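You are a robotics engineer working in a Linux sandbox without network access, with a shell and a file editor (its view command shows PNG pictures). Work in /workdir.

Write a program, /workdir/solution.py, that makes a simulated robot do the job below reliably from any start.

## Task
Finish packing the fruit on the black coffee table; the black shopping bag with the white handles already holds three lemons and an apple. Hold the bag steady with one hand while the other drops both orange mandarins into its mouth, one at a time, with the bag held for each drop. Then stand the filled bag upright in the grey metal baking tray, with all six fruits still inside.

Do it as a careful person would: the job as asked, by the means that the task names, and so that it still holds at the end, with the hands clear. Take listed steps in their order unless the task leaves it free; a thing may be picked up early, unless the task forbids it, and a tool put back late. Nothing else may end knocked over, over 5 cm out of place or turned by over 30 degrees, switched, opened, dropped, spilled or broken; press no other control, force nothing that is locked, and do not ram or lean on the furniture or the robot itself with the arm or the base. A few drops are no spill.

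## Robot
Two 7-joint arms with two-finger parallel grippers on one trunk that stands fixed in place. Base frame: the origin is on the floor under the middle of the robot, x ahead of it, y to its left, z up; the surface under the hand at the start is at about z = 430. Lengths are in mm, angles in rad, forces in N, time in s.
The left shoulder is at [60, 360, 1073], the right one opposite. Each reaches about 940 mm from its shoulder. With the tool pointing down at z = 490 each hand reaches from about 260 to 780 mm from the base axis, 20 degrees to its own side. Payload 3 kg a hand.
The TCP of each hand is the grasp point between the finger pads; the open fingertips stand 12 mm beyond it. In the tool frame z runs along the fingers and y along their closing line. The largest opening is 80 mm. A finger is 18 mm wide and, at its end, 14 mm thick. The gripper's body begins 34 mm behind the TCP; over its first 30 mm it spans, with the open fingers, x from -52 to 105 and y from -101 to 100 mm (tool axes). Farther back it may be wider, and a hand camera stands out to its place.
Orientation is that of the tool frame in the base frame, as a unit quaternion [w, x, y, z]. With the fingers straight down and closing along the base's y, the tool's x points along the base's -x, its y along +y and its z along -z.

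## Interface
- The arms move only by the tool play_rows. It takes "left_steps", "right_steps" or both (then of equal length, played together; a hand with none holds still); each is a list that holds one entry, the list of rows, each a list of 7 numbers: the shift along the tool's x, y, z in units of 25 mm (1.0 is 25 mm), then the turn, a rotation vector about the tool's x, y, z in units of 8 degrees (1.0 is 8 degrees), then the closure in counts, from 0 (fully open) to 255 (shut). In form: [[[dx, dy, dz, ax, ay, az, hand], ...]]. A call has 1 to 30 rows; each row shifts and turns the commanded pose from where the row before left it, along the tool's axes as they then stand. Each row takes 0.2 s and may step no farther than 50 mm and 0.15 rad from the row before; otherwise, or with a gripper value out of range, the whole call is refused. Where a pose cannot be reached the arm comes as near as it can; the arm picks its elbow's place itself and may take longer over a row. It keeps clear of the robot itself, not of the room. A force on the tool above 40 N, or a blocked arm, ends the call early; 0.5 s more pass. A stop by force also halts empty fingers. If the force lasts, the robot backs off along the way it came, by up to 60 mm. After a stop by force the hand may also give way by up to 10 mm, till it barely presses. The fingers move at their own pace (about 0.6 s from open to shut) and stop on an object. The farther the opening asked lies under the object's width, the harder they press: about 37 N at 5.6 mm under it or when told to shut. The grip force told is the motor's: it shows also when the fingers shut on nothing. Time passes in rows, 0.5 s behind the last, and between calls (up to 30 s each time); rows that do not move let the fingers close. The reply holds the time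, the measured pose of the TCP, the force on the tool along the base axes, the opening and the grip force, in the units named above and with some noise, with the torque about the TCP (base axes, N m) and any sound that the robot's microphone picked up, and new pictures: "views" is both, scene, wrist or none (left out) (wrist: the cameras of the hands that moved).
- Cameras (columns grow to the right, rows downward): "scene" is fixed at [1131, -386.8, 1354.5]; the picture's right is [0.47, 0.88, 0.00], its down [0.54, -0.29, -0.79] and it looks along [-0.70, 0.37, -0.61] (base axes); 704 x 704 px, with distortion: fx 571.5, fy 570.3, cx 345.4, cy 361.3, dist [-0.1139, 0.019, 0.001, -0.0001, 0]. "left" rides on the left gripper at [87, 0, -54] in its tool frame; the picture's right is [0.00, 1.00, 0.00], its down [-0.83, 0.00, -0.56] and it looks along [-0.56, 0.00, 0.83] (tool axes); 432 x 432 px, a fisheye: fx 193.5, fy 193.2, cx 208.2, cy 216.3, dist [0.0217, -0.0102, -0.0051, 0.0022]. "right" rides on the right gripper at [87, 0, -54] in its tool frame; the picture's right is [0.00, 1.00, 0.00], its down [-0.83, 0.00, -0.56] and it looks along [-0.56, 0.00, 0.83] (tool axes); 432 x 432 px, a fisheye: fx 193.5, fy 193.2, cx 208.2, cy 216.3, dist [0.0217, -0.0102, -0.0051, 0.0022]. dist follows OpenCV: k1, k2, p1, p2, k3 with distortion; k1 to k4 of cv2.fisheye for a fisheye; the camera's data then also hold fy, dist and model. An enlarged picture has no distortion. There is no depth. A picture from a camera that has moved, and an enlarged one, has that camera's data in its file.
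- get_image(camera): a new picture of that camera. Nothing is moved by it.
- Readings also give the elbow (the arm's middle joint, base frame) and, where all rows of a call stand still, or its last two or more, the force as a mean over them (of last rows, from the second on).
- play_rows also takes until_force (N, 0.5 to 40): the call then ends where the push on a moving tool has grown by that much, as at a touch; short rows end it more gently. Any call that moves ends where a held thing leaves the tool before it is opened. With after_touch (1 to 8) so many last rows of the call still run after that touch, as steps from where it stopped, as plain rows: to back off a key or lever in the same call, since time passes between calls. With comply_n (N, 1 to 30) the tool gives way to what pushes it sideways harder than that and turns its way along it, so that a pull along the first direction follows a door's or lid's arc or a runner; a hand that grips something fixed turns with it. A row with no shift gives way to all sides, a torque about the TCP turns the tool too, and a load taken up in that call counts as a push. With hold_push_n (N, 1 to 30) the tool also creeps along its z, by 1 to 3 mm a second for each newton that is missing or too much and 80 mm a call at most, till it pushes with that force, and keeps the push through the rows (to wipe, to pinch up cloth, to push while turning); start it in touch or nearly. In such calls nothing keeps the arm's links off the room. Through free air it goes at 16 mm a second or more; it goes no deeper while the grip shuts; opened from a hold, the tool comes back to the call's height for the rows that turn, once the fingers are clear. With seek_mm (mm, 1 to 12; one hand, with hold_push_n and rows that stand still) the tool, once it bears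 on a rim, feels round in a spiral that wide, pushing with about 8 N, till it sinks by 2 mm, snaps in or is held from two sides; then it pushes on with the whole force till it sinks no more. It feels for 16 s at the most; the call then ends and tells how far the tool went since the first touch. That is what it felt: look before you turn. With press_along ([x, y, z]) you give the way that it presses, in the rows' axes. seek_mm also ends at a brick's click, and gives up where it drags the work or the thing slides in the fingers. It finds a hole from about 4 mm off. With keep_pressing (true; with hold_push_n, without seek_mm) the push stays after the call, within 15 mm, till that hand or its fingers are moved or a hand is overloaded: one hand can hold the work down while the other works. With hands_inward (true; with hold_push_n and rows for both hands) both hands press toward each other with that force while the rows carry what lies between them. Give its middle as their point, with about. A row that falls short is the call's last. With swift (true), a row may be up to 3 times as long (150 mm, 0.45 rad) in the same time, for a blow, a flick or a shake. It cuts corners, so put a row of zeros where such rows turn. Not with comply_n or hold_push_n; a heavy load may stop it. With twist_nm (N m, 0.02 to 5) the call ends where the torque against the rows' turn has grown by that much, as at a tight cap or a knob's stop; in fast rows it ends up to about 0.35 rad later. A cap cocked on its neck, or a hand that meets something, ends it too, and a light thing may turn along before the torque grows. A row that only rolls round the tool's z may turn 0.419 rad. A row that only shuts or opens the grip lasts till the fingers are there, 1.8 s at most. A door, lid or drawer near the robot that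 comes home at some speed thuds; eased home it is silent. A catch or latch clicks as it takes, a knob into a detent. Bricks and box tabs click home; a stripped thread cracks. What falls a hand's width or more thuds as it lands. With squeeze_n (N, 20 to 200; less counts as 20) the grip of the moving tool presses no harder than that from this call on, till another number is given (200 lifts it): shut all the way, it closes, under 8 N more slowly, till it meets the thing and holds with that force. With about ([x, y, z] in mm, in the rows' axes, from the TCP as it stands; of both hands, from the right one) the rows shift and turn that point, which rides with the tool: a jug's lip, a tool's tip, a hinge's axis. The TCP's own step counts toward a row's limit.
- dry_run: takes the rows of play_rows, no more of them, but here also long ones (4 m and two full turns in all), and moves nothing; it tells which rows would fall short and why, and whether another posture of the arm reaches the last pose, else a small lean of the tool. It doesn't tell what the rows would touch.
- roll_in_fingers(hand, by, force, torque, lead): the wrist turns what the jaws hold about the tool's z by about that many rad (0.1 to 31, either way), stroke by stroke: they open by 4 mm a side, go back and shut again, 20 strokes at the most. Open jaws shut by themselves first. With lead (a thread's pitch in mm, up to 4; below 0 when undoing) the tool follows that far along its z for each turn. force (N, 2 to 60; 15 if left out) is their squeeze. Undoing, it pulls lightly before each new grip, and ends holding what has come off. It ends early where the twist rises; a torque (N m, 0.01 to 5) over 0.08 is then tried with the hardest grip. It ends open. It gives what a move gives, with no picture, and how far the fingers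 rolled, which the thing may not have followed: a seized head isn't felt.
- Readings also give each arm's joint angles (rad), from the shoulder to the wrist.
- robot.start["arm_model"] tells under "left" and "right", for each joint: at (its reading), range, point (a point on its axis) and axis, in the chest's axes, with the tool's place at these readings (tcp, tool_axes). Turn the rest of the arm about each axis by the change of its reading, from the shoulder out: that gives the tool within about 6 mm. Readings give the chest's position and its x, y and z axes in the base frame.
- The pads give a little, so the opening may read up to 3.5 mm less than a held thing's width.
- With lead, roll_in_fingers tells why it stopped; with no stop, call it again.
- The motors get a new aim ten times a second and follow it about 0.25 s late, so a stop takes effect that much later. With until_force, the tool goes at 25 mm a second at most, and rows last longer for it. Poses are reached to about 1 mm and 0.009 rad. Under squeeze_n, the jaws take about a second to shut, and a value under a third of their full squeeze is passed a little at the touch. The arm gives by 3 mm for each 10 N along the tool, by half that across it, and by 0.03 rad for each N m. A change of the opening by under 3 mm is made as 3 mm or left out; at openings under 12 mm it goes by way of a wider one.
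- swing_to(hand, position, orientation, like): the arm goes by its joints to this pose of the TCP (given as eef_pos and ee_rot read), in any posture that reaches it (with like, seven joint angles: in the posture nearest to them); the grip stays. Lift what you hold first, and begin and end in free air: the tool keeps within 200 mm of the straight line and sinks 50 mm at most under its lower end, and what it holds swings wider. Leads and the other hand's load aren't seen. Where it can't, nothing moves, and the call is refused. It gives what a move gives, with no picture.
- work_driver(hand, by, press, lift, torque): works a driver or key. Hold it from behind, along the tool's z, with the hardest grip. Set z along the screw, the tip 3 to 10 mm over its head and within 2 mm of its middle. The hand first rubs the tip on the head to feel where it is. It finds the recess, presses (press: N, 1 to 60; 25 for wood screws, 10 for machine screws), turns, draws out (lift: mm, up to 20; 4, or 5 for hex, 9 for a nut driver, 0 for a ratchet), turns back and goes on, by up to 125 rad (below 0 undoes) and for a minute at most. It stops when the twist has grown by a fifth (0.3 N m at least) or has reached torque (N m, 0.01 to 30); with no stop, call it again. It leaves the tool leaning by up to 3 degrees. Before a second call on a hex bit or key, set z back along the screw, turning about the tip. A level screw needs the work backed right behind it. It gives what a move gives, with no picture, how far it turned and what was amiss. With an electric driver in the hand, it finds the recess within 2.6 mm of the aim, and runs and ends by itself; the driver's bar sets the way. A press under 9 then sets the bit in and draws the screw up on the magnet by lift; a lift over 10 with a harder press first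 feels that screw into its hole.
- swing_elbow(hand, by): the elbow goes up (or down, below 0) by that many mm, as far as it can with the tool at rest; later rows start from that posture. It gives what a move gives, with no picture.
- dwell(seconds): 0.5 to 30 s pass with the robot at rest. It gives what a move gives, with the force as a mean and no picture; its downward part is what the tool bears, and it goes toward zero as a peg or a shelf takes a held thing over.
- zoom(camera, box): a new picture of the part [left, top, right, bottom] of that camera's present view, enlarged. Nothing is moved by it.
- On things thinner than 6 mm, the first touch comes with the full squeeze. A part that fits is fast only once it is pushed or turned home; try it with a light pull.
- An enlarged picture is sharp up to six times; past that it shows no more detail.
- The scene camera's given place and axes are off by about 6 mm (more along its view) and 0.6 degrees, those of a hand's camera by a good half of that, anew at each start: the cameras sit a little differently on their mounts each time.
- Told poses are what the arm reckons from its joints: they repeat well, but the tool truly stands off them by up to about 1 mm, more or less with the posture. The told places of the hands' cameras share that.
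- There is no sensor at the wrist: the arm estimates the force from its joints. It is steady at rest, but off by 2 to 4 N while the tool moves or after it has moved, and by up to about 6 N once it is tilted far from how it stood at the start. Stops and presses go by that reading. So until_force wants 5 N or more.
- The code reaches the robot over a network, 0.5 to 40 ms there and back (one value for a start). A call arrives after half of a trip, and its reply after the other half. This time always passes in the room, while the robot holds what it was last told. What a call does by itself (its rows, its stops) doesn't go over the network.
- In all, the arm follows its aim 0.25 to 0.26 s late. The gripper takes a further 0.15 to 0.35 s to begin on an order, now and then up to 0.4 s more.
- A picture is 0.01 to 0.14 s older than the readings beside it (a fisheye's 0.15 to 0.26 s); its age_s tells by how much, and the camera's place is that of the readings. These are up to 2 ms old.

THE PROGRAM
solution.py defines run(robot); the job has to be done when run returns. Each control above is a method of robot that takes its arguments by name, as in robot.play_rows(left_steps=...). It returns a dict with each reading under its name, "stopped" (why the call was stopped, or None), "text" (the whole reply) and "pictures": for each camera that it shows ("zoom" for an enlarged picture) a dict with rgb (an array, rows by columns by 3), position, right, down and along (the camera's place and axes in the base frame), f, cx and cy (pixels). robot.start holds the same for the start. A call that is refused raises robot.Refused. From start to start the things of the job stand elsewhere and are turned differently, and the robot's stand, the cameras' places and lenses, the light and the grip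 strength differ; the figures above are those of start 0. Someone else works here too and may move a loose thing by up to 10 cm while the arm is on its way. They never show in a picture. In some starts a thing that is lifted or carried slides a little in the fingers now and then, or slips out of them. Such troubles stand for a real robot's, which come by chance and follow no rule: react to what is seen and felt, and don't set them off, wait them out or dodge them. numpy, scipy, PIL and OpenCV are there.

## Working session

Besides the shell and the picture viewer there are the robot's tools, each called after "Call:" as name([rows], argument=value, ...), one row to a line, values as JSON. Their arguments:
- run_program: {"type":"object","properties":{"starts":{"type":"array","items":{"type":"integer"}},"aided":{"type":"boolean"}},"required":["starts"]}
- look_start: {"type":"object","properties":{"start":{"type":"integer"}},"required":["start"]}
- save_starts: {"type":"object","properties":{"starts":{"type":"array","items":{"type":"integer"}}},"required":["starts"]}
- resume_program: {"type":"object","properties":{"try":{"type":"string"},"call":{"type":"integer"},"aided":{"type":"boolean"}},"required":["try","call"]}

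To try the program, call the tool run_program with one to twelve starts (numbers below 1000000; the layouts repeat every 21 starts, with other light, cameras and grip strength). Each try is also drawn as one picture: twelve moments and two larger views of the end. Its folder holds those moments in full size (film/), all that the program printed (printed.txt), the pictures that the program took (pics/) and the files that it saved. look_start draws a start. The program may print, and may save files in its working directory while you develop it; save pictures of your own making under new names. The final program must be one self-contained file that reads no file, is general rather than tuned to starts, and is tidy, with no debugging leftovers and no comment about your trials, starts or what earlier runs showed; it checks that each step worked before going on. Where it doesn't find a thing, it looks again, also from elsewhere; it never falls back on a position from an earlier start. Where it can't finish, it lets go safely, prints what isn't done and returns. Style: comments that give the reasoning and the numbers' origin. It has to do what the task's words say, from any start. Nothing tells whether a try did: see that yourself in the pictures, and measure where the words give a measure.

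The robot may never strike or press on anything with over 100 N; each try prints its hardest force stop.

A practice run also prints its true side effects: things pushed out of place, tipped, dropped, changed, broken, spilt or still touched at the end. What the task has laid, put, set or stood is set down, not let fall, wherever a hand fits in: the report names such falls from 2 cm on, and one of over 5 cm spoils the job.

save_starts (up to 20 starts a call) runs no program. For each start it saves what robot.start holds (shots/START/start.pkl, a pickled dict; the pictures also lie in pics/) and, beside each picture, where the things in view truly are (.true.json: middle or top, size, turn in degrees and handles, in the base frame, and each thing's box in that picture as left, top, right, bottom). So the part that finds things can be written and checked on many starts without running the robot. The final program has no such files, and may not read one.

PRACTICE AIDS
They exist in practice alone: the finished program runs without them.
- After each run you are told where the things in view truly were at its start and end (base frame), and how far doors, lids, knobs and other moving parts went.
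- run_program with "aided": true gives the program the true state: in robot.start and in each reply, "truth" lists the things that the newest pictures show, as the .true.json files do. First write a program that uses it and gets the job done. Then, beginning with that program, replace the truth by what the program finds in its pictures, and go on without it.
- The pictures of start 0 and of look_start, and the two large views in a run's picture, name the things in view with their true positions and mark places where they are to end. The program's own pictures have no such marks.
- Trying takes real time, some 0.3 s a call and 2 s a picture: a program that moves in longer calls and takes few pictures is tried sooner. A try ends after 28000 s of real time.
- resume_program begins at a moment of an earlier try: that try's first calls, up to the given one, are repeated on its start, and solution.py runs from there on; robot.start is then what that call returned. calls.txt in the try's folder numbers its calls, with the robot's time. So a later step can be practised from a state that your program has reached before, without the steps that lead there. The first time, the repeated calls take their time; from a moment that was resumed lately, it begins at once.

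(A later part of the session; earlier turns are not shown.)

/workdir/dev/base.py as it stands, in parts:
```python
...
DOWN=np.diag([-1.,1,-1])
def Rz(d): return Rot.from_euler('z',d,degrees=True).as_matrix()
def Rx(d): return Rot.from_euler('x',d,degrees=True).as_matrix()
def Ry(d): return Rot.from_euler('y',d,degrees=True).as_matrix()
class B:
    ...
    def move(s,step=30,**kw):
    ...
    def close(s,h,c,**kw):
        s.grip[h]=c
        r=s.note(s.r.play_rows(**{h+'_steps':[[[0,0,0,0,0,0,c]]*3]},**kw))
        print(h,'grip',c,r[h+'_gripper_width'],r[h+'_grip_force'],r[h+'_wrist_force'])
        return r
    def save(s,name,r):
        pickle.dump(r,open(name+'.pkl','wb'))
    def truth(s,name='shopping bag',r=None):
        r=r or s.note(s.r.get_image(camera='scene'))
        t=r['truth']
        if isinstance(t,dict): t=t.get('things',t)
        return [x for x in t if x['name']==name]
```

View /workdir/dev/v.png

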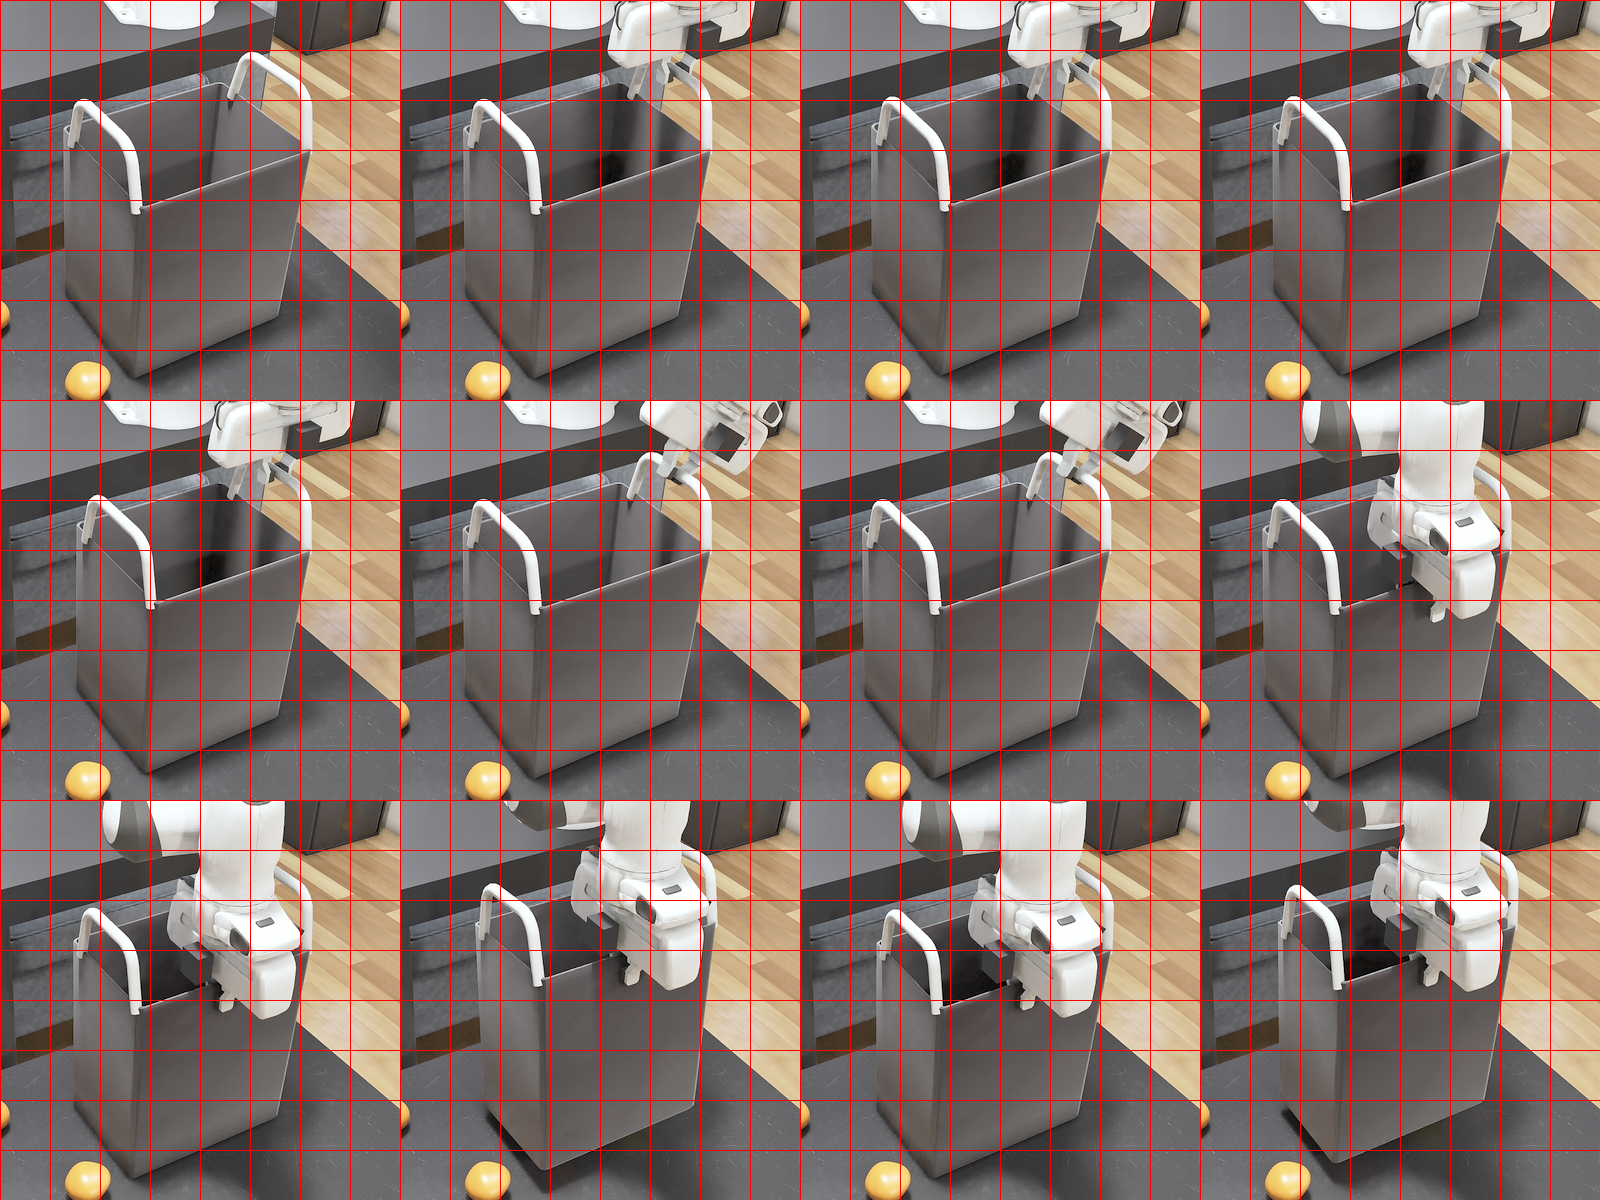

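```bash
cd /workdir; cat dev/base.py > solution.py; cat >> solution.py <<'E'
def run(robot):
    b=B(robot)
    T={}
    for t in robot.start['truth']: T.setdefault(t['name'],[]).append(t)
    out={'start':robot.start}
    R=Ry(22)@DOWN
    out['survey']=b.move(left=(np.array([540,230,980]),R),right=(np.array([540,-230,980]),R),views='both',step=45)
    for t in out['survey']['truth']: T.setdefault(t['name'],[]).append(t)
    bag=np.array(T['shopping bag'][0]['centre']); tray=np.array(T['baking sheet'][0]['centre'])
    hb,ht=('left','right') if bag[1]>tray[1] else ('right','left')
    R2=Ry(28)@DOWN
    out['near']=b.move(**{hb:(np.array([bag[0]+10,bag[1]+(25 if hb=='left' else -25),930]),R),ht:(np.array([tray[0]+10,tray[1],720]),R2)},views='both',step=45)
    out['T']=T; out['hb']=hb
    r=b.close('right',255); r=b.close('left',255); 
    b.save('data',out)
E
```

```text
(no output)
```

Call:
run_program(starts=[0,1,2,3,4,5,6,7,8,9,10,11], aided=true)

```text
start 0: the program ran to its end; ended at 8 s after 4 calls; force stops 0; side effects: none; picture: runs/007_start0/film.png
truly, at the start (base frame, mm): shopping bag middle [371.0, 180.0, 619.0], turned 0.0 degrees; mandarin middle [464.0, -14.0, 454.0], turned 3.0 degrees; mandarin middle [289.0, -79.0, 454.0], turned -33.0 degrees; baking sheet middle [581.0, -319.0, 439.0], turned 81.0 degrees
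truly, at the end (base frame, mm): shopping bag middle [371.0, 180.0, 619.0], turned 0.0 degrees; mandarin middle [464.0, -14.0, 454.0], turned 3.0 degrees; mandarin middle [289.0, -79.0, 454.0], turned -33.0 degrees; baking sheet middle [581.0, -319.0, 439.0], turned 81.0 degrees; facial tissues box middle [231.0, -450.0, 492.0], turned 0.0 degrees
left to [540. 230. 980.] err [-0.1 -0.4  0.7] 0.003 F [0.3, 0.3, 0.3] T [0.06, 0.1, -0.09] w 80.0 q [0.133, 0.173, 0.105, 2.046, 0.075, 1.302, 0.208] None
right to [ 540. -230.  980.] err [-1.1  0.4 -0.2] 0.003 F [-1.2, -0.3, -0.1] T [-0.12, -0.1, 0.27] w 80.0 q [0.176, 0.171, 0.059, 2.049, 0.08, 1.3, 0.201] None
left to [381. 205. 930.] err [-0.2  1.4 -1.3] 0.003 F [1.4, -0.5, -0.7] T [0.1, 0.2, -0.06] w 80.0 q [0.208, -0.141, 0.18, 2.594, 0.187, 1.052, 0.26] None
right to [ 591. -319.  720.] err [ 1.5  0.6 -0.2] 0.005 F [0.1, 0.9, 0.6] T [-0.41, 0.02, 0.23] w 80.0 q [0.072, 0.812, -0.003, 1.792, 0.045, 1.028, 0.037] None
right grip 255 0.0 29.4 [0.3, 0.2, 0.8]
left grip 255 0.0 26.9 [1.6, -0.9, -0.7]

start 1: the program ran to its end; ended at 7 s after 4 calls; force stops 0; side effects: none; picture: runs/007_start1/film.png
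truly, at the start (base frame, mm): shopping bag middle [499.0, 180.0, 619.0], turned 0.0 degrees; mandarin middle [529.0, -72.0, 454.0], turned 129.0 degrees; mandarin middle [413.0, -24.0, 454.0], turned 95.0 degrees; baking sheet middle [603.0, -350.0, 439.0], turned 97.0 degrees
truly, at the end (base frame, mm): shopping bag middle [499.0, 180.0, 619.0], turned 0.0 degrees; mandarin middle [529.0, -72.0, 454.0], turned 129.0 degrees; mandarin middle [413.0, -24.0, 454.0], turned 95.0 degrees; baking sheet middle [603.0, -350.0, 439.0], turned 97.0 degrees; facial tissues box middle [359.0, -450.0, 492.0], turned 0.0 degrees
left to [540. 230. 980.] err [ 0.5 -0.3  0.2] 0.004 F [0.1, -0.5, 0.1] T [-0.2, 0.05, 0.0] w 80.1 q [0.164, 0.171, 0.072, 2.049, 0.079, 1.299, 0.204] None
right to [ 540. -230.  980.] err [ 0.2  0.4 -0.4] 0.006 F [0.1, 0.8, 1.8] T [-0.08, -0.2, 0.09] w 80.1 q [0.117, 0.173, 0.122, 2.047, 0.068, 1.3, 0.211] None
left to [509. 205. 930.] err [-0.7  0.8  0. ] 0.006 F [0.2, -0.1, 1.5] T [-0.18, 0.13, -0.07] w 80.1 q [0.197, 0.182, 0.099, 2.182, 0.098, 1.15, 0.236] None
right to [ 613. -350.  720.] err [1.8 0.2 0.6] 0.011 F [-2.8, -0.1, 0.8] T [-0.07, -0.45, -0.05] w 80.1 q [-0.005, 0.852, 0.021, 1.705, -0.005, 1.066, 0.012] None
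right grip 255 0.0 31.7 [-1.4, -0.3, 1.7]
left grip 255 0.0 32.0 [0.3, -0.2, 1.3]

start 2: the program ran to its end; ended at 9 s after 4 calls; force stops 0; side effects: none; picture: runs/007_start2/film.png
truly, at the start (base frame, mm): shopping bag middle [440.0, 283.0, 619.0], turned 0.0 degrees; mandarin middle [590.0, 87.0, 454.0], turned 142.0 degrees; mandarin middle [401.0, 90.0, 454.0], turned -95.0 degrees; baking sheet middle [629.0, -242.0, 439.0], turned -97.0 degrees
truly, at the end (base frame, mm): shopping bag middle [440.0, 283.0, 619.0], turned 0.0 degrees; mandarin middle [590.0, 87.0, 454.0], turned 142.0 degrees; mandarin middle [401.0, 90.0, 454.0], turned -95.0 degrees; baking sheet middle [629.0, -242.0, 439.0], turned -97.0 degrees; facial tissues box middle [300.0, -347.0, 492.0], turned 0.0 degrees
left to [540. 230. 980.] err [-0.7  1.6  0.7] 0.004 F [0.9, 0.5, 0.9] T [0.06, -0.01, -0.04] w 79.9 q [0.105, 0.168, 0.129, 2.053, 0.072, 1.297, 0.208] None
right to [ 540. -230.  980.] err [-0.9  1.3  0.6] 0.007 F [0.9, -1.3, -1.3] T [0.03, 0.07, 0.02] w 79.9 q [0.25, 0.166, -0.014, 2.054, 0.091, 1.293, 0.19] None
left to [450. 308. 930.] err [ 0.6 -1.  -0.2] 0.004 F [0.8, -0.2, 1.7] T [0.02, -0.05, -0.07] w 79.9 q [0.042, -0.021, 0.075, 2.449, 0.051, 1.098, 0.08] None
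right to [ 639. -242.  720.] err [-0.6 -1.9 -0.4] 0.005 F [0.6, -1.4, -2.8] T [-0.01, 0.2, 0.14] w 79.9 q [0.188, 0.944, -0.016, 1.524, 0.103, 1.162, 0.113] None
right grip 255 0.0 33.1 [0.5, -1.7, -3.0]
left grip 255 0.0 29.7 [0.8, -0.1, 2.5]

start 3: the program ran to its end; ended at 7 s after 4 calls; force stops 0; side effects: none; picture: runs/007_start3/film.png
truly, at the start (base frame, mm): shopping bag middle [491.0, 180.0, 619.0], turned 0.0 degrees; mandarin middle [585.0, -31.0, 454.0], turned -10.0 degrees; mandarin middle [348.0, -38.0, 454.0], turned -66.0 degrees; baking sheet middle [541.0, -260.0, 439.0], turned 90.0 degrees
truly, at the end (base frame, mm): shopping bag middle [491.0, 180.0, 619.0], turned 0.0 degrees; mandarin middle [585.0, -31.0, 454.0], turned -10.0 degrees; mandarin middle [348.0, -38.0, 454.0], turned -66.0 degrees; baking sheet middle [541.0, -260.0, 439.0], turned 90.0 degrees; facial tissues box middle [351.0, -450.0, 492.0], turned 0.0 degrees; apple middle [541.0, 100.0, 468.0], turned 0.0 degrees
left to [540. 230. 980.] err [-0.3 -0.4  0. ] 0.006 F [0.2, 0.5, -0.3] T [-0.16, 0.02, 0.08] w 80.0 q [0.147, 0.173, 0.091, 2.047, 0.073, 1.3, 0.208] None
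right to [ 540. -230.  980.] err [ 0.1 -0.8  0.7] 0.003 F [-0.6, -0.9, -2.0] T [0.29, 0.07, 0.02] w 80.0 q [0.162, 0.169, 0.07, 2.049, 0.08, 1.297, 0.201] None
left to [501. 205. 930.] err [ 0.1  0.3 -0.2] 0.008 F [-1.6, -0.2, -0.7] T [-0.08, -0.11, -0.05] w 80.0 q [0.178, 0.161, 0.122, 2.213, 0.105, 1.133, 0.239] None
right to [ 551. -260.  720.] err [ 0.3  0.  -0.7] 0.005 F [-1.4, -0.8, 1.8] T [0.0, -0.13, 0.08] w 80.0 q [0.134, 0.742, 0.044, 1.939, 0.059, 0.942, 0.124] None
right grip 255 0.0 29.0 [-1.4, -1.0, 1.5]
left grip 255 0.0 29.2 [-1.6, -0.3, -0.7]

start 4: the program ran to its end; ended at 9 s after 4 calls; force stops 0; side effects: none; picture: runs/007_start4/film.png
truly, at the start (base frame, mm): shopping bag middle [472.0, 130.0, 619.0], turned 0.0 degrees; mandarin middle [631.0, -81.0, 454.0], turned 61.0 degrees; mandarin middle [496.0, -81.0, 454.0], turned 138.0 degrees; baking sheet middle [445.0, -297.0, 439.0], turned -1.0 degrees
truly, at the end (base frame, mm): shopping bag middle [472.0, 130.0, 619.0], turned 0.0 degrees; mandarin middle [631.0, -81.0, 454.0], turned 61.0 degrees; mandarin middle [496.0, -81.0, 454.0], turned 138.0 degrees; baking sheet middle [445.0, -297.0, 439.0], turned -1.0 degrees; facial tissues box middle [332.0, -500.0, 492.0], turned 0.0 degrees; apple middle [522.0, 50.0, 468.0], turned 0.0 degrees; lemon middle [422.0, 50.0, 461.0], turned 0.0 degrees
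left to [540. 230. 980.] err [-0.3 -0.3  1. ] 0.004 F [-1.0, 0.1, 0.2] T [0.11, -0.11, -0.14] w 80.1 q [0.227, 0.168, 0.005, 2.049, 0.091, 1.3, 0.195] None
right to [ 540. -230.  980.] err [-0.1 -0.4 -0.4] 0.004 F [0.3, -1.4, 1.6] T [0.32, -0.08, -0.03] w 80.1 q [0.12, 0.169, 0.117, 2.054, 0.07, 1.292, 0.211] None
left to [482. 155. 930.] err [ 1.   1.  -0.2] 0.005 F [-1.0, 1.2, 1.2] T [-0.02, -0.34, -0.15] w 80.1 q [0.314, 0.162, 0.086, 2.211, 0.145, 1.131, 0.311] None
right to [ 455. -297.  720.] err [-1.   0.7  0.5] 0.006 F [-1.5, 0.6, 1.9] T [0.03, -0.19, 0.1] w 80.1 q [0.073, 0.571, 0.061, 2.313, 0.04, 0.747, 0.099] None
right grip 255 0.0 16.9 [-1.5, 0.4, 1.9]
left grip 255 0.0 19.0 [-0.9, 1.5, 1.0]

start 5: the program ran to its end; ended at 9 s after 4 calls; force stops 0; side effects: none; picture: runs/007_start5/film.png
truly, at the start (base frame, mm): shopping bag middle [440.0, 318.0, 619.0], turned 0.0 degrees; mandarin middle [528.0, 67.0, 454.0], turned 162.0 degrees; mandarin middle [383.0, 22.0, 454.0], turned 66.0 degrees; baking sheet middle [583.0, -251.0, 439.0], turned -23.0 degrees
truly, at the end (base frame, mm): shopping bag middle [440.0, 318.0, 619.0], turned 0.0 degrees; mandarin middle [528.0, 67.0, 454.0], turned 162.0 degrees; mandarin middle [383.0, 22.0, 454.0], turned 66.0 degrees; baking sheet middle [583.0, -251.0, 439.0], turned -23.0 degrees; facial tissues box middle [300.0, -312.0, 492.0], turned 0.0 degrees
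left to [540. 230. 980.] err [-1.2  0.2  0.3] 0.003 F [2.2, -0.8, -0.9] T [0.06, 0.12, 0.15] w 80.1 q [0.052, 0.168, 0.187, 2.056, 0.063, 1.293, 0.211] None
right to [ 540. -230.  980.] err [-0.3  0.1 -0.2] 0.003 F [-0.8, 1.0, 0.1] T [-0.18, -0.13, 0.08] w 80.1 q [0.255, 0.168, -0.023, 2.053, 0.094, 1.295, 0.19] None
left to [450. 343. 930.] err [ 0.3 -0.6  0.2] 0.005 F [3.5, -0.2, 0.7] T [0.07, 0.15, 0.19] w 80.1 q [-0.051, -0.028, 0.091, 2.456, 0.016, 1.101, 0.026] None
right to [ 593. -251.  720.] err [-0.8  0.2 -0.1] 0.004 F [0.3, 1.1, -0.3] T [-0.29, 0.0, 0.27] w 80.1 q [0.195, 0.829, -0.019, 1.754, 0.113, 1.047, 0.098] None
right grip 255 0.0 18.8 [0.3, 1.1, -0.4]
left grip 255 0.0 18.6 [3.7, -0.3, 0.6]

start 6: the program ran to its end; ended at 9 s after 4 calls; force stops 0; side effects: none; picture: runs/007_start6/film.png
truly, at the start (base frame, mm): shopping bag middle [440.0, 294.0, 619.0], turned 0.0 degrees; mandarin middle [580.0, 54.0, 454.0], turned 0.0 degrees; mandarin middle [359.0, 94.0, 454.0], turned -18.0 degrees; baking sheet middle [574.0, -137.0, 439.0], turned 174.0 degrees
truly, at the end (base frame, mm): shopping bag middle [440.0, 294.0, 619.0], turned 0.0 degrees; mandarin middle [580.0, 54.0, 454.0], turned 0.0 degrees; mandarin middle [359.0, 94.0, 454.0], turned -18.0 degrees; baking sheet middle [574.0, -137.0, 439.0], turned 174.0 degrees; facial tissues box middle [300.0, -336.0, 492.0], turned 0.0 degrees; apple middle [490.0, 214.0, 468.0], turned 0.0 degrees
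left to [540. 230. 980.] err [-0.2  1.8  0. ] 0.005 F [0.4, -2.2, -1.6] T [0.24, 0.09, -0.35] w 80.1 q [0.091, 0.169, 0.145, 2.054, 0.065, 1.293, 0.208] None
right to [ 540. -230.  980.] err [-0.4  1.3  1.4] 0.002 F [-0.1, -0.5, 0.4] T [0.13, -0.1, -0.18] w 80.1 q [0.323, 0.168, -0.091, 2.049, 0.105, 1.299, 0.183] None
left to [450. 319. 930.] err [-0.6 -1.8  0.6] 0.009 F [0.7, -0.5, -0.9] T [0.0, 0.2, -0.03] w 80.1 q [0.016, -0.03, 0.075, 2.456, 0.051, 1.1, 0.065] None
right to [ 584. -137.  720.] err [ 0.  -1.2 -1.3] 0.004 F [-0.9, 0.6, 2.0] T [-0.11, -0.18, -0.04] w 80.1 q [0.356, 0.878, 0.0, 1.66, 0.185, 1.073, 0.223] None
right grip 255 0.0 17.0 [-1.0, 0.5, 2.0]
left grip 255 0.0 19.4 [0.6, -0.7, -0.5]

start 7: the program ran to its end; ended at 9 s after 4 calls; force stops 0; side effects: none; picture: runs/007_start7/film.png
truly, at the start (base frame, mm): shopping bag middle [440.0, 314.0, 619.0], turned 0.0 degrees; mandarin middle [598.0, 227.0, 454.0], turned -176.0 degrees; mandarin middle [385.0, 116.0, 454.0], turned -153.0 degrees; baking sheet middle [578.0, -284.0, 439.0], turned -82.0 degrees
truly, at the end (base frame, mm): shopping bag middle [440.0, 314.0, 619.0], turned 0.0 degrees; mandarin middle [598.0, 227.0, 454.0], turned -176.0 degrees; mandarin middle [385.0, 116.0, 454.0], turned -153.0 degrees; baking sheet middle [578.0, -284.0, 439.0], turned -82.0 degrees; facial tissues box middle [300.0, -316.0, 492.0], turned 0.0 degrees
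left to [540. 230. 980.] err [-0.3  1.   0.2] 0.006 F [-2.0, -3.3, 1.0] T [0.16, -0.2, -0.13] w 80.1 q [0.045, 0.168, 0.192, 2.056, 0.061, 1.29, 0.211] None
right to [ 540. -230.  980.] err [-0.4 -0.2  0.3] 0.005 F [-1.2, 1.3, 1.1] T [0.16, -0.06, 0.15] w 80.1 q [0.333, 0.173, -0.105, 2.046, 0.105, 1.306, 0.176] None
left to [450. 339. 930.] err [-0.2 -1.5  1.2] 0.003 F [-1.0, -1.3, 0.8] T [0.33, -0.13, -0.24] w 80.1 q [-0.051, -0.031, 0.101, 2.456, 0.023, 1.103, 0.035] None
right to [ 588. -284.  720.] err [ 0.4 -0.8  0.4] 0.007 F [-0.5, 0.4, 0.8] T [0.01, 0.02, 0.02] w 80.1 q [0.215, 0.81, -0.096, 1.798, 0.154, 1.028, 0.026] None
right grip 255 0.0 31.9 [-0.1, 0.4, 0.6]
left grip 255 0.0 29.4 [-1.0, -1.5, 1.5]

start 8: the program ran to its end; ended at 11 s after 4 calls; force stops 0; side effects: none; picture: runs/007_start8/film.png
truly, at the start (base frame, mm): shopping bag middle [691.0, -280.0, 619.0], turned 180.0 degrees; mandarin middle [522.0, -185.0, 454.0], turned 140.0 degrees; mandarin middle [605.0, -89.0, 454.0], turned 91.0 degrees; baking sheet middle [587.0, 251.0, 439.0], turned -84.0 degrees
truly, at the end (base frame, mm): shopping bag middle [691.0, -280.0, 619.0], turned 180.0 degrees; mandarin middle [522.0, -185.0, 454.0], turned 140.0 degrees; mandarin middle [605.0, -89.0, 454.0], turned 91.0 degrees; baking sheet middle [587.0, 251.0, 439.0], turned -84.0 degrees; facial tissues box middle [831.0, 350.0, 492.0], turned 180.0 degrees
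left to [540. 230. 980.] err [ 0.2 -1.2  0.3] 0.004 F [0.4, 0.6, -0.3] T [-0.29, 0.11, 0.12] w 79.9 q [0.447, 0.176, -0.222, 2.046, 0.127, 1.306, 0.164] None
right to [ 540. -230.  980.] err [-0.3 -1.5  0.2] 0.004 F [1.4, -1.4, 0.5] T [-0.02, 0.17, -0.13] w 79.9 q [0.054, 0.171, 0.182, 2.051, 0.063, 1.299, 0.213] None
left to [597. 251. 720.] err [0.  0.7 0.2] 0.008 F [2.6, 1.8, -0.8] T [-0.31, 0.24, 0.23] w 79.9 q [0.344, 0.845, -0.182, 1.738, 0.257, 1.065, 0.014] None
right to [ 701. -305.  930.] err [ 1.   3.  -0.2] 0.007 F [1.2, -1.8, 0.5] T [0.18, 0.08, -0.01] w 79.9 q [0.007, 0.682, 0.101, 1.391, -0.033, 1.45, 0.105] None
right grip 255 0.0 27.3 [1.1, -1.6, -0.3]
left grip 255 0.0 30.1 [2.4, 0.5, 0.0]

start 9: the program ran to its end; ended at 8 s after 4 calls; force stops 0; side effects: none; picture: runs/007_start9/film.png
truly, at the start (base frame, mm): shopping bag middle [486.0, 230.0, 619.0], turned 0.0 degrees; mandarin middle [616.0, 21.0, 454.0], turned 166.0 degrees; mandarin middle [527.0, 30.0, 454.0], turned -68.0 degrees; baking sheet middle [536.0, -210.0, 439.0], turned 90.0 degrees
truly, at the end (base frame, mm): shopping bag middle [486.0, 230.0, 619.0], turned 0.0 degrees; mandarin middle [616.0, 21.0, 454.0], turned 166.0 degrees; mandarin middle [527.0, 30.0, 454.0], turned -68.0 degrees; baking sheet middle [536.0, -210.0, 439.0], turned 90.0 degrees; facial tissues box middle [346.0, -400.0, 492.0], turned 0.0 degrees; apple middle [536.0, 150.0, 468.0], turned 0.0 degrees
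left to [540. 230. 980.] err [-1.4  0.5 -0.1] 0.005 F [-1.1, 2.0, 0.0] T [-0.31, -0.12, 0.06] w 79.9 q [0.098, 0.166, 0.141, 2.058, 0.066, 1.292, 0.211] None
right to [ 540. -230.  980.] err [-0.4  0.3 -0.1] 0.006 F [0.5, 0.9, 0.3] T [-0.16, 0.05, 0.15] w 79.9 q [0.202, 0.168, 0.03, 2.053, 0.089, 1.295, 0.197] None
left to [496. 255. 930.] err [ 1.  -0.8 -0.1] 0.005 F [-1.5, 0.5, 0.8] T [-0.21, -0.08, 0.15] w 79.9 q [0.08, 0.122, 0.129, 2.264, 0.075, 1.136, 0.166] None
right to [ 546. -210.  720.] err [ 0.2 -1.3  0.4] 0.008 F [0.8, -0.1, 0.0] T [-0.05, -0.03, -0.05] w 79.9 q [0.218, 0.75, 0.047, 1.92, 0.101, 0.946, 0.18] None
right grip 255 0.0 21.3 [0.4, 0.6, 0.5]
left grip 255 0.0 21.0 [-1.5, 0.5, 0.4]

start 10: the program ran to its end; ended at 9 s after 4 calls; force stops 0; side effects: none; picture: runs/007_start10/film.png
truly, at the start (base frame, mm): shopping bag middle [440.0, 330.0, 619.0], turned 0.0 degrees; mandarin middle [600.0, 19.0, 454.0], turned 15.0 degrees; mandarin middle [377.0, 121.0, 454.0], turned -22.0 degrees; baking sheet middle [527.0, -328.0, 439.0], turned -96.0 degrees
truly, at the end (base frame, mm): shopping bag middle [440.0, 330.0, 619.0], turned 0.0 degrees; mandarin middle [600.0, 19.0, 454.0], turned 15.0 degrees; mandarin middle [377.0, 121.0, 454.0], turned -22.0 degrees; baking sheet middle [527.0, -328.0, 439.0], turned -96.0 degrees; facial tissues box middle [300.0, -300.0, 492.0], turned 0.0 degrees
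left to [540. 230. 980.] err [ 0.4 -0.3 -0.4] 0.002 F [0.3, -0.7, 2.6] T [0.07, 0.06, 0.01] w 80.0 q [0.115, 0.173, 0.122, 2.049, 0.073, 1.295, 0.208] None
right to [ 540. -230.  980.] err [-0.4  1.   0.1] 0.003 F [0.9, -0.1, 0.3] T [-0.43, 0.07, -0.14] w 80.0 q [0.585, 0.18, -0.365, 2.049, 0.15, 1.302, 0.148] None
left to [450. 355. 930.] err [-0.4 -0.1  0.6] 0.002 F [1.0, -0.8, 2.5] T [0.21, -0.07, -0.04] w 80.0 q [-0.003, -0.033, 0.014, 2.461, 0.007, 1.098, 0.007] None
right to [ 537. -328.  720.] err [-0.1 -0.6 -0.2] 0.005 F [1.9, -0.2, 0.4] T [-0.42, 0.07, 0.02] w 80.0 q [0.384, 0.737, -0.316, 2.014, 0.318, 0.942, -0.164] None
right grip 255 0.0 17.3 [2.0, -0.1, 0.2]
left grip 255 0.0 13.6 [0.9, -0.7, 2.4]

start 11: the program ran to its end; ended at 7 s after 4 calls; force stops 0; side effects: none; picture: runs/007_start11/film.png
truly, at the start (base frame, mm): shopping bag middle [504.0, 180.0, 619.0], turned 0.0 degrees; mandarin middle [644.0, -60.0, 454.0], turned 0.0 degrees; mandarin middle [436.0, -23.0, 454.0], turned 156.0 degrees; baking sheet middle [554.0, -260.0, 439.0], turned 90.0 degrees
truly, at the end (base frame, mm): shopping bag middle [504.0, 180.0, 619.0], turned 0.0 degrees; mandarin middle [644.0, -60.0, 454.0], turned 0.0 degrees; mandarin middle [436.0, -23.0, 454.0], turned 156.0 degrees; baking sheet middle [554.0, -260.0, 439.0], turned 90.0 degrees; facial tissues box middle [364.0, -450.0, 492.0], turned 0.0 degrees; apple middle [554.0, 100.0, 468.0], turned 0.0 degrees
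left to [540. 230. 980.] err [-0.3  0.7 -0.4] 0.005 F [-1.2, -0.4, 2.9] T [0.22, -0.44, 0.01] w 80.0 q [0.152, 0.173, 0.082, 2.047, 0.079, 1.302, 0.201] None
right to [ 540. -230.  980.] err [-0.1  0.3  0.2] 0.005 F [-1.1, 0.6, 0.1] T [0.0, -0.04, 0.09] w 80.0 q [0.15, 0.171, 0.087, 2.049, 0.073, 1.297, 0.204] None
left to [514. 205. 930.] err [ 0.2 -0.1  0.3] 0.006 F [-0.6, 1.7, 2.2] T [0.0, -0.34, 0.25] w 80.0 q [0.185, 0.194, 0.11, 2.164, 0.098, 1.152, 0.239] None
right to [ 564. -260.  720.] err [-0.5  0.1 -0.2] 0.008 F [-2.1, 1.0, 2.3] T [0.06, -0.19, -0.05] w 80.0 q [0.117, 0.764, 0.054, 1.89, 0.056, 0.967, 0.122] None
right grip 255 0.0 31.9 [-1.5, 2.4, 1.0]
left grip 255 0.0 28.5 [-1.1, 2.2, 2.1]
```

```bash
cd /workdir; grep -h " grip " runs/0*/printed.txt | tail -24 | awk '{printf "%s %s; ", $1,$5}'; ls runs
```

```text
right 29.4; left 26.9; right 31.7; left 32.0; right 17.3; left 13.6; right 31.9; left 28.5; right 33.1; left 29.7; right 29.0; left 29.2; right 16.9; left 19.0; right 18.8; left 18.6; right 17.0; left 19.4; right 31.9; left 29.4; right 27.3; left 30.1; right 21.3; left 21.0; 003_start0
004_start0
005_start0
006_start0
007_start0
007_start1
007_start10
007_start11
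007_start2
007_start3
007_start4
007_start5
007_start6
007_start7
007_start8
007_start9
```

```bash
cd /workdir; cat dev/base.py > solution.py; cat >> solution.py <<'E'
import builtins
_f=open('log.txt','w')
def print(*a): builtins.print(*a,file=_f,flush=True)
def run(robot):
    b=B(robot)
    T=robot.start['truth']
    bag=np.array([t for t in T if t['name']=='shopping bag'][0]['centre'])
    ms=[np.array(t['centre']) for t in T if t['name']=='mandarin']
    b.move(left=(np.array([450,520,1000]),DOWN))
    for m in ms:
        R=Rx(20)@Rz(90)@DOWN
        if m[0]>560: R=Ry(-15)@R
        b.move(right=(m-R[:,2]*150+[0,0,250],R))
        b.move(right=(m-R[:,2]*120,R))
        b.move(right=(m,R),step=15); b.close('right',255,squeeze_n=20)
        b.move(right=(m-R[:,2]*120,R))
        b.move(right=(np.array([bag[0],bag[1]-250,880]),R))
        b.move(right=(np.array([bag[0],bag[1],880]),R))
        b.move(right=(np.array([bag[0],bag[1],820]),R),step=15)
        b.close('right',0)
        b.move(right=(np.array([bag[0],bag[1]-10,880]),R))
        b.move(right=(np.array([bag[0],bag[1]-250,880]),R))
    b.move(right=(np.array([500,-300,1000]),DOWN))
    def z(tag):
        r=robot.dwell(seconds=3); print('  dwell',r['left_gripper_width'],r['left_grip_force'],r['left_mean force'],r['left_torque'])
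        r=robot.get_image(camera='scene')
        t=[t for t in r['truth'] if t['name']=='shopping bag'][0]
        print('##',tag,t['centre'],t['tilt'],t['foot_top_z'])
    R=Rz(-90)@DOWN
    for depth in (15,29):
        g=np.array(b.truth()[0]['centre'])*[1,1,0]+[98,-10,731-depth]
        b.move(left=(g+[0,0,170],R),squeeze_n=200); b.move(left=(g,R),step=15); b.close('left',255); z('rim')
        for dz in (20,40,60):
            b.move(left=(g+[0,0,dz],R),step=5); z('lift %d'%dz)
        b.move(left=(g,R),step=5,until_force=15)
        b.close('left',150);b.move(left=(g+[0,0,170],R),views='wrist')
E
```

```text
(no output)
```

Call:
run_program(starts=[10,4], aided=true)

```text
start 10: the program ran to its end; ended at 113 s after 60 calls; force stops 1, the hardest at 40 N; side effects: none; picture: runs/008_start10/film.png
truly, at the start (base frame, mm): shopping bag middle [440.0, 330.0, 619.0], turned 0.0 degrees; mandarin middle [600.0, 19.0, 454.0], turned 15.0 degrees; mandarin middle [377.0, 121.0, 454.0], turned -22.0 degrees; baking sheet middle [527.0, -328.0, 439.0], turned -96.0 degrees
truly, at the end (base frame, mm): shopping bag middle [489.0, 331.0, 619.0], turned 0.0 degrees; mandarin middle [461.0, 302.0, 461.0], turned -130.0 degrees; mandarin middle [507.0, 339.0, 458.0], turned -17.0 degrees; baking sheet middle [527.0, -328.0, 439.0], turned -96.0 degrees; apple middle [540.0, 251.0, 468.0], turned 1.0 degrees; lemon middle [538.0, 411.0, 461.0], turned 11.0 degrees; lemon middle [470.0, 246.0, 461.0], turned -6.0 degrees; lemon middle [468.0, 414.0, 461.0], turned 11.0 degrees

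start 4: the program ran to its end; ended at 115 s after 60 calls; force stops 1, the hardest at 40 N; side effects: none; picture: runs/008_start4/film.png
truly, at the start (base frame, mm): shopping bag middle [472.0, 130.0, 619.0], turned 0.0 degrees; mandarin middle [631.0, -81.0, 454.0], turned 61.0 degrees; mandarin middle [496.0, -81.0, 454.0], turned 138.0 degrees; baking sheet middle [445.0, -297.0, 439.0], turned -1.0 degrees
truly, at the end (base frame, mm): shopping bag middle [482.0, 129.0, 619.0], turned 0.0 degrees; mandarin middle [455.0, 158.0, 462.0], turned 64.0 degrees; mandarin middle [500.0, 128.0, 458.0], turned 90.0 degrees; baking sheet middle [445.0, -297.0, 439.0], turned -1.0 degrees; apple middle [536.0, 49.0, 468.0], turned 0.0 degrees; lemon middle [535.0, 208.0, 461.0], turned 8.0 degrees; lemon middle [465.0, 52.0, 461.0], turned 7.0 degrees; lemon middle [466.0, 214.0, 461.0], turned 8.0 degrees
```

```bash
cd /workdir; grep -h "##\|dwell\|grip 255\|stopped" runs/008_start*/log.txt | cut -c1-200
```

```text
right to [600.  19. 454.] err [-2.  -2.7  3.9] 0.011 F [1.3, 0.4, 0.3] T [-0.02, 0.33, 0.09] w 80.0 q [0.433, 1.688, 0.258, 1.166, 0.241, -0.073, -1.506] stopped in row 8 (right hand): the force on th
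right grip 255 52.3 21.8 [-0.3, 0.7, 0.6]
right grip 255 53.8 21.6 [1.0, -0.8, 2.4]
left grip 255 3.9 22.6 [4.1, -0.3, 1.3]
  dwell 3.9 22.0 [2.76, -0.54, 1.2] [0.17, 0.2, 0.02]
## rim [439.0, 330.0, 619.0] 0 [430.0, 809.0]
  dwell 5.5 22.2 [1.39, -0.67, -5.52] [-0.18, -0.13, -0.07]
## lift 20 [450.0, 330.0, 628.0] 7 [428.0, 828.0]
  dwell 6.2 21.7 [0.33, -0.65, -6.2] [0.06, -0.31, -0.05]
## lift 40 [456.0, 329.0, 644.0] 10 [440.0, 847.0]
  dwell 6.2 22.1 [-0.06, 0.92, -7.88] [-0.14, -0.28, -0.11]
## lift 60 [457.0, 330.0, 664.0] 10 [460.0, 867.0]
left to [538. 320. 716.] err [ 2.9  0.7 23.4] 0.007 F [0.5, -0.1, -7.1] T [-0.06, -0.33, 0.01] w 5.9 q [0.138, 0.532, -0.038, 2.395, 0.098, 0.211, -1.569] stopped in row 11 (left hand): the force on t
left grip 255 3.1 22.0 [0.7, -0.3, 1.2]
  dwell 3.1 21.6 [0.69, -0.13, 1.32] [-0.04, 0.03, -0.04]
## rim [487.0, 331.0, 619.0] 0 [430.0, 809.0]
  dwell 5.1 22.1 [0.68, -0.23, -6.02] [-0.22, -0.04, -0.02]
## lift 20 [498.0, 332.0, 626.0] 7 [425.0, 827.0]
  dwell 5.5 22.4 [1.23, -0.26, -6.93] [-0.16, -0.3, -0.06]
## lift 40 [499.0, 332.0, 645.0] 8 [443.0, 847.0]
  dwell 5.5 21.7 [1.53, -0.65, -7.48] [0.07, -0.34, -0.19]
## lift 60 [501.0, 330.0, 664.0] 9 [461.0, 867.0]
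right to [631. -81. 454.] err [-1.4 -0.8  3.7] 0.014 F [-0.5, 0.5, 2.6] T [-0.24, 0.12, -0.15] w 79.8 q [0.185, 1.649, 0.346, 1.281, 0.311, -0.084, -1.819] stopped in row 8 (right hand): the force on 
right grip 255 53.9 18.3 [0.5, 0.7, -0.2]
right grip 255 55.6 17.7 [-0.4, 1.5, 1.7]
left grip 255 3.8 24.8 [0.4, 0.8, 2.2]
  dwell 3.5 25.0 [0.28, 0.88, 2.11] [-0.14, 0.05, 0.0]
## rim [472.0, 130.0, 619.0] 0 [430.0, 809.0]
  dwell 4.9 24.7 [-0.09, -0.56, -7.99] [0.1, -0.55, -0.07]
## lift 20 [484.0, 129.0, 628.0] 7 [427.0, 829.0]
  dwell 5.2 24.9 [-0.41, -0.19, -8.71] [-0.05, -0.48, -0.07]
## lift 40 [484.0, 129.0, 647.0] 7 [447.0, 848.0]
  dwell 5.2 25.1 [-0.31, 0.12, -7.59] [-0.09, -0.58, -0.1]
## lift 60 [486.0, 130.0, 667.0] 8 [466.0, 868.0]
left grip 255 3.1 24.7 [-0.9, -0.3, 2.7]
  dwell 3.1 25.1 [-0.75, -0.47, 2.68] [0.03, -0.11, 0.01]
## rim [475.0, 129.0, 619.0] 0 [430.0, 809.0]
  dwell 4.5 25.4 [-0.7, 0.99, -9.72] [-0.18, -0.68, -0.02]
## lift 20 [485.0, 129.0, 628.0] 7 [427.0, 828.0]
  dwell 4.9 25.1 [0.84, 1.12, -9.98] [-0.05, -0.4, -0.11]
## lift 40 [485.0, 129.0, 648.0] 7 [448.0, 848.0]
  dwell 4.9 25.2 [-0.03, -1.01, -9.83] [0.14, -0.48, -0.02]
## lift 60 [486.0, 129.0, 667.0] 7 [467.0, 868.0]
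```

```bash
cd /workdir; cp runs/007_start0/solution.py solution.py; python3 - <<'E'
s=open('/workdir/solution.py').read()
s=s.replace("def run(robot):","def print(*a): pass\ndef run(robot):").replace("    r=b.close('right',255); r=b.close('left',255); \n","")
open('/workdir/solution.py','w').write(s)
E
tail -18 solution.py | head -4
```

```text
        t=r['truth']
        if isinstance(t,dict): t=t.get('things',t)
        return [x for x in t if x['name']==name]
def print(*a): pass
```

Call:
run_program(starts=[12,13,14,15,16,17,18,19,20,21,22,29], aided=true)

```text
start 12: the program ran to its end; ended at 3 s after 2 calls; force stops 0; side effects: none; picture: runs/009_start12/film.png
truly, at the start (base frame, mm): shopping bag middle [440.0, 224.0, 619.0], turned 0.0 degrees; mandarin middle [557.0, -32.0, 454.0], turned 23.0 degrees; mandarin middle [343.0, 23.0, 454.0], turned 52.0 degrees; baking sheet middle [568.0, -295.0, 439.0], turned 6.0 degrees
truly, at the end (base frame, mm): shopping bag middle [440.0, 224.0, 619.0], turned 0.0 degrees; mandarin middle [557.0, -32.0, 454.0], turned 23.0 degrees; mandarin middle [343.0, 23.0, 454.0], turned 52.0 degrees; baking sheet middle [568.0, -295.0, 439.0], turned 6.0 degrees; facial tissues box middle [300.0, -406.0, 492.0], turned 0.0 degrees

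start 13: the program ran to its end; ended at 3 s after 2 calls; force stops 0; side effects: none; picture: runs/009_start13/film.png
truly, at the start (base frame, mm): shopping bag middle [333.0, 230.0, 619.0], turned 0.0 degrees; mandarin middle [544.0, -25.0, 454.0], turned 64.0 degrees; mandarin middle [370.0, 36.0, 454.0], turned 0.0 degrees; baking sheet middle [457.0, -258.0, 439.0], turned 9.0 degrees
truly, at the end (base frame, mm): shopping bag middle [333.0, 230.0, 619.0], turned 0.0 degrees; mandarin middle [544.0, -25.0, 454.0], turned 64.0 degrees; mandarin middle [370.0, 36.0, 454.0], turned 0.0 degrees; baking sheet middle [457.0, -258.0, 439.0], turned 9.0 degrees; facial tissues box middle [193.0, -400.0, 492.0], turned 0.0 degrees

start 14: the program ran to its end; ended at 5 s after 2 calls; force stops 0; side effects: none; picture: runs/009_start14/film.png
truly, at the start (base frame, mm): shopping bag middle [440.0, 289.0, 619.0], turned 0.0 degrees; mandarin middle [612.0, 47.0, 454.0], turned 17.0 degrees; mandarin middle [433.0, 78.0, 454.0], turned -122.0 degrees; baking sheet middle [586.0, -207.0, 439.0], turned 75.0 degrees
truly, at the end (base frame, mm): shopping bag middle [440.0, 289.0, 619.0], turned 0.0 degrees; mandarin middle [612.0, 47.0, 454.0], turned 17.0 degrees; mandarin middle [433.0, 78.0, 454.0], turned -122.0 degrees; baking sheet middle [586.0, -207.0, 439.0], turned 75.0 degrees; facial tissues box middle [300.0, -341.0, 492.0], turned 0.0 degrees

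start 15: the program ran to its end; ended at 5 s after 2 calls; force stops 0; side effects: none; picture: runs/009_start15/film.png
truly, at the start (base frame, mm): shopping bag middle [440.0, 299.0, 619.0], turned 0.0 degrees; mandarin middle [586.0, 106.0, 454.0], turned -6.0 degrees; mandarin middle [346.0, 92.0, 454.0], turned 54.0 degrees; baking sheet middle [607.0, -213.0, 439.0], turned 2.0 degrees
truly, at the end (base frame, mm): shopping bag middle [440.0, 299.0, 619.0], turned 0.0 degrees; mandarin middle [586.0, 106.0, 454.0], turned -6.0 degrees; mandarin middle [346.0, 92.0, 454.0], turned 54.0 degrees; baking sheet middle [607.0, -213.0, 439.0], turned 2.0 degrees; facial tissues box middle [300.0, -331.0, 492.0], turned 0.0 degrees

start 16: the program ran to its end; ended at 4 s after 2 calls; force stops 0; side effects: none; picture: runs/009_start16/film.png
truly, at the start (base frame, mm): shopping bag middle [482.0, 130.0, 619.0], turned 0.0 degrees; mandarin middle [671.0, -60.0, 454.0], turned 138.0 degrees; mandarin middle [507.0, -72.0, 454.0], turned -142.0 degrees; baking sheet middle [532.0, -310.0, 439.0], turned 90.0 degrees
truly, at the end (base frame, mm): shopping bag middle [482.0, 130.0, 619.0], turned 0.0 degrees; mandarin middle [671.0, -60.0, 454.0], turned 138.0 degrees; mandarin middle [507.0, -72.0, 454.0], turned -142.0 degrees; baking sheet middle [532.0, -310.0, 439.0], turned 90.0 degrees; facial tissues box middle [342.0, -500.0, 492.0], turned 0.0 degrees; apple middle [532.0, 50.0, 468.0], turned 0.0 degrees

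start 17: the program ran to its end; ended at 3 s after 2 calls; force stops 0; side effects: none; picture: runs/009_start17/film.png
truly, at the start (base frame, mm): shopping bag middle [395.0, 180.0, 619.0], turned 0.0 degrees; mandarin middle [588.0, 19.0, 454.0], turned -173.0 degrees; mandarin middle [353.0, -29.0, 454.0], turned -109.0 degrees; baking sheet middle [529.0, -365.0, 439.0], turned 15.0 degrees
truly, at the end (base frame, mm): shopping bag middle [395.0, 180.0, 619.0], turned 0.0 degrees; mandarin middle [588.0, 19.0, 454.0], turned -173.0 degrees; mandarin middle [353.0, -29.0, 454.0], turned -109.0 degrees; baking sheet middle [529.0, -365.0, 439.0], turned 15.0 degrees; facial tissues box middle [255.0, -450.0, 492.0], turned 0.0 degrees

start 18: the program ran to its end; ended at 5 s after 2 calls; force stops 0; side effects: none; picture: runs/009_start18/film.png
truly, at the start (base frame, mm): shopping bag middle [356.0, 230.0, 619.0], turned 0.0 degrees; mandarin middle [484.0, 36.0, 454.0], turned -155.0 degrees; mandarin middle [301.0, 41.0, 454.0], turned 51.0 degrees; baking sheet middle [505.0, -318.0, 439.0], turned 12.0 degrees
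truly, at the end (base frame, mm): shopping bag middle [356.0, 230.0, 619.0], turned 0.0 degrees; mandarin middle [484.0, 36.0, 454.0], turned -155.0 degrees; mandarin middle [301.0, 41.0, 454.0], turned 51.0 degrees; baking sheet middle [505.0, -318.0, 439.0], turned 12.0 degrees; facial tissues box middle [216.0, -400.0, 492.0], turned 0.0 degrees

start 19: the program ran to its end; ended at 5 s after 2 calls; force stops 0; side effects: none; picture: runs/009_start19/film.png
truly, at the start (base frame, mm): shopping bag middle [399.0, 180.0, 619.0], turned 0.0 degrees; mandarin middle [546.0, 15.0, 454.0], turned -96.0 degrees; mandarin middle [359.0, -29.0, 454.0], turned 54.0 degrees; baking sheet middle [565.0, -360.0, 439.0], turned 54.0 degrees
truly, at the end (base frame, mm): shopping bag middle [399.0, 180.0, 619.0], turned 0.0 degrees; mandarin middle [546.0, 15.0, 454.0], turned -96.0 degrees; mandarin middle [359.0, -29.0, 454.0], turned 54.0 degrees; baking sheet middle [565.0, -360.0, 439.0], turned 54.0 degrees; facial tissues box middle [259.0, -450.0, 492.0], turned 0.0 degrees

start 20: the program ran to its end; ended at 5 s after 2 calls; force stops 0; side effects: none; picture: runs/009_start20/film.png
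truly, at the start (base frame, mm): shopping bag middle [440.0, 243.0, 619.0], turned 0.0 degrees; mandarin middle [541.0, 54.0, 454.0], turned 94.0 degrees; mandarin middle [357.0, 57.0, 454.0], turned 11.0 degrees; baking sheet middle [490.0, -197.0, 439.0], turned 90.0 degrees
truly, at the end (base frame, mm): shopping bag middle [440.0, 243.0, 619.0], turned 0.0 degrees; mandarin middle [541.0, 54.0, 454.0], turned 94.0 degrees; mandarin middle [357.0, 57.0, 454.0], turned 11.0 degrees; baking sheet middle [490.0, -197.0, 439.0], turned 90.0 degrees; facial tissues box middle [300.0, -387.0, 492.0], turned 0.0 degrees; apple middle [490.0, 163.0, 468.0], turned 0.0 degrees

start 21: the program ran to its end; ended at 5 s after 2 calls; force stops 0; side effects: none; picture: runs/009_start21/film.png
truly, at the start (base frame, mm): shopping bag middle [371.0, 180.0, 619.0], turned 0.0 degrees; mandarin middle [464.0, -14.0, 454.0], turned 3.0 degrees; mandarin middle [289.0, -79.0, 454.0], turned -33.0 degrees; baking sheet middle [581.0, -319.0, 439.0], turned 81.0 degrees
truly, at the end (base frame, mm): shopping bag middle [371.0, 180.0, 619.0], turned 0.0 degrees; mandarin middle [464.0, -14.0, 454.0], turned 3.0 degrees; mandarin middle [289.0, -79.0, 454.0], turned -33.0 degrees; baking sheet middle [581.0, -319.0, 439.0], turned 81.0 degrees; facial tissues box middle [231.0, -450.0, 492.0], turned 0.0 degrees

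start 22: the program ran to its end; ended at 5 s after 2 calls; force stops 0; side effects: none; picture: runs/009_start22/film.png
truly, at the start (base frame, mm): shopping bag middle [499.0, 180.0, 619.0], turned 0.0 degrees; mandarin middle [529.0, -72.0, 454.0], turned 129.0 degrees; mandarin middle [413.0, -24.0, 454.0], turned 95.0 degrees; baking sheet middle [603.0, -350.0, 439.0], turned 97.0 degrees
truly, at the end (base frame, mm): shopping bag middle [499.0, 180.0, 619.0], turned 0.0 degrees; mandarin middle [529.0, -72.0, 454.0], turned 129.0 degrees; mandarin middle [413.0, -24.0, 454.0], turned 95.0 degrees; baking sheet middle [603.0, -350.0, 439.0], turned 97.0 degrees; facial tissues box middle [359.0, -450.0, 492.0], turned 0.0 degrees

start 29: the program ran to its end; ended at 5 s after 2 calls; force stops 0; side effects: none; picture: runs/009_start29/film.png
truly, at the start (base frame, mm): shopping bag middle [691.0, -280.0, 619.0], turned -180.0 degrees; mandarin middle [522.0, -185.0, 454.0], turned 141.0 degrees; mandarin middle [605.0, -89.0, 454.0], turned 91.0 degrees; baking sheet middle [587.0, 251.0, 439.0], turned -83.0 degrees
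truly, at the end (base frame, mm): shopping bag middle [691.0, -280.0, 619.0], turned -180.0 degrees; mandarin middle [522.0, -185.0, 454.0], turned 141.0 degrees; mandarin middle [605.0, -89.0, 454.0], turned 91.0 degrees; baking sheet middle [587.0, 251.0, 439.0], turned -83.0 degrees; facial tissues box middle [831.0, 350.0, 492.0], turned -180.0 degrees
```

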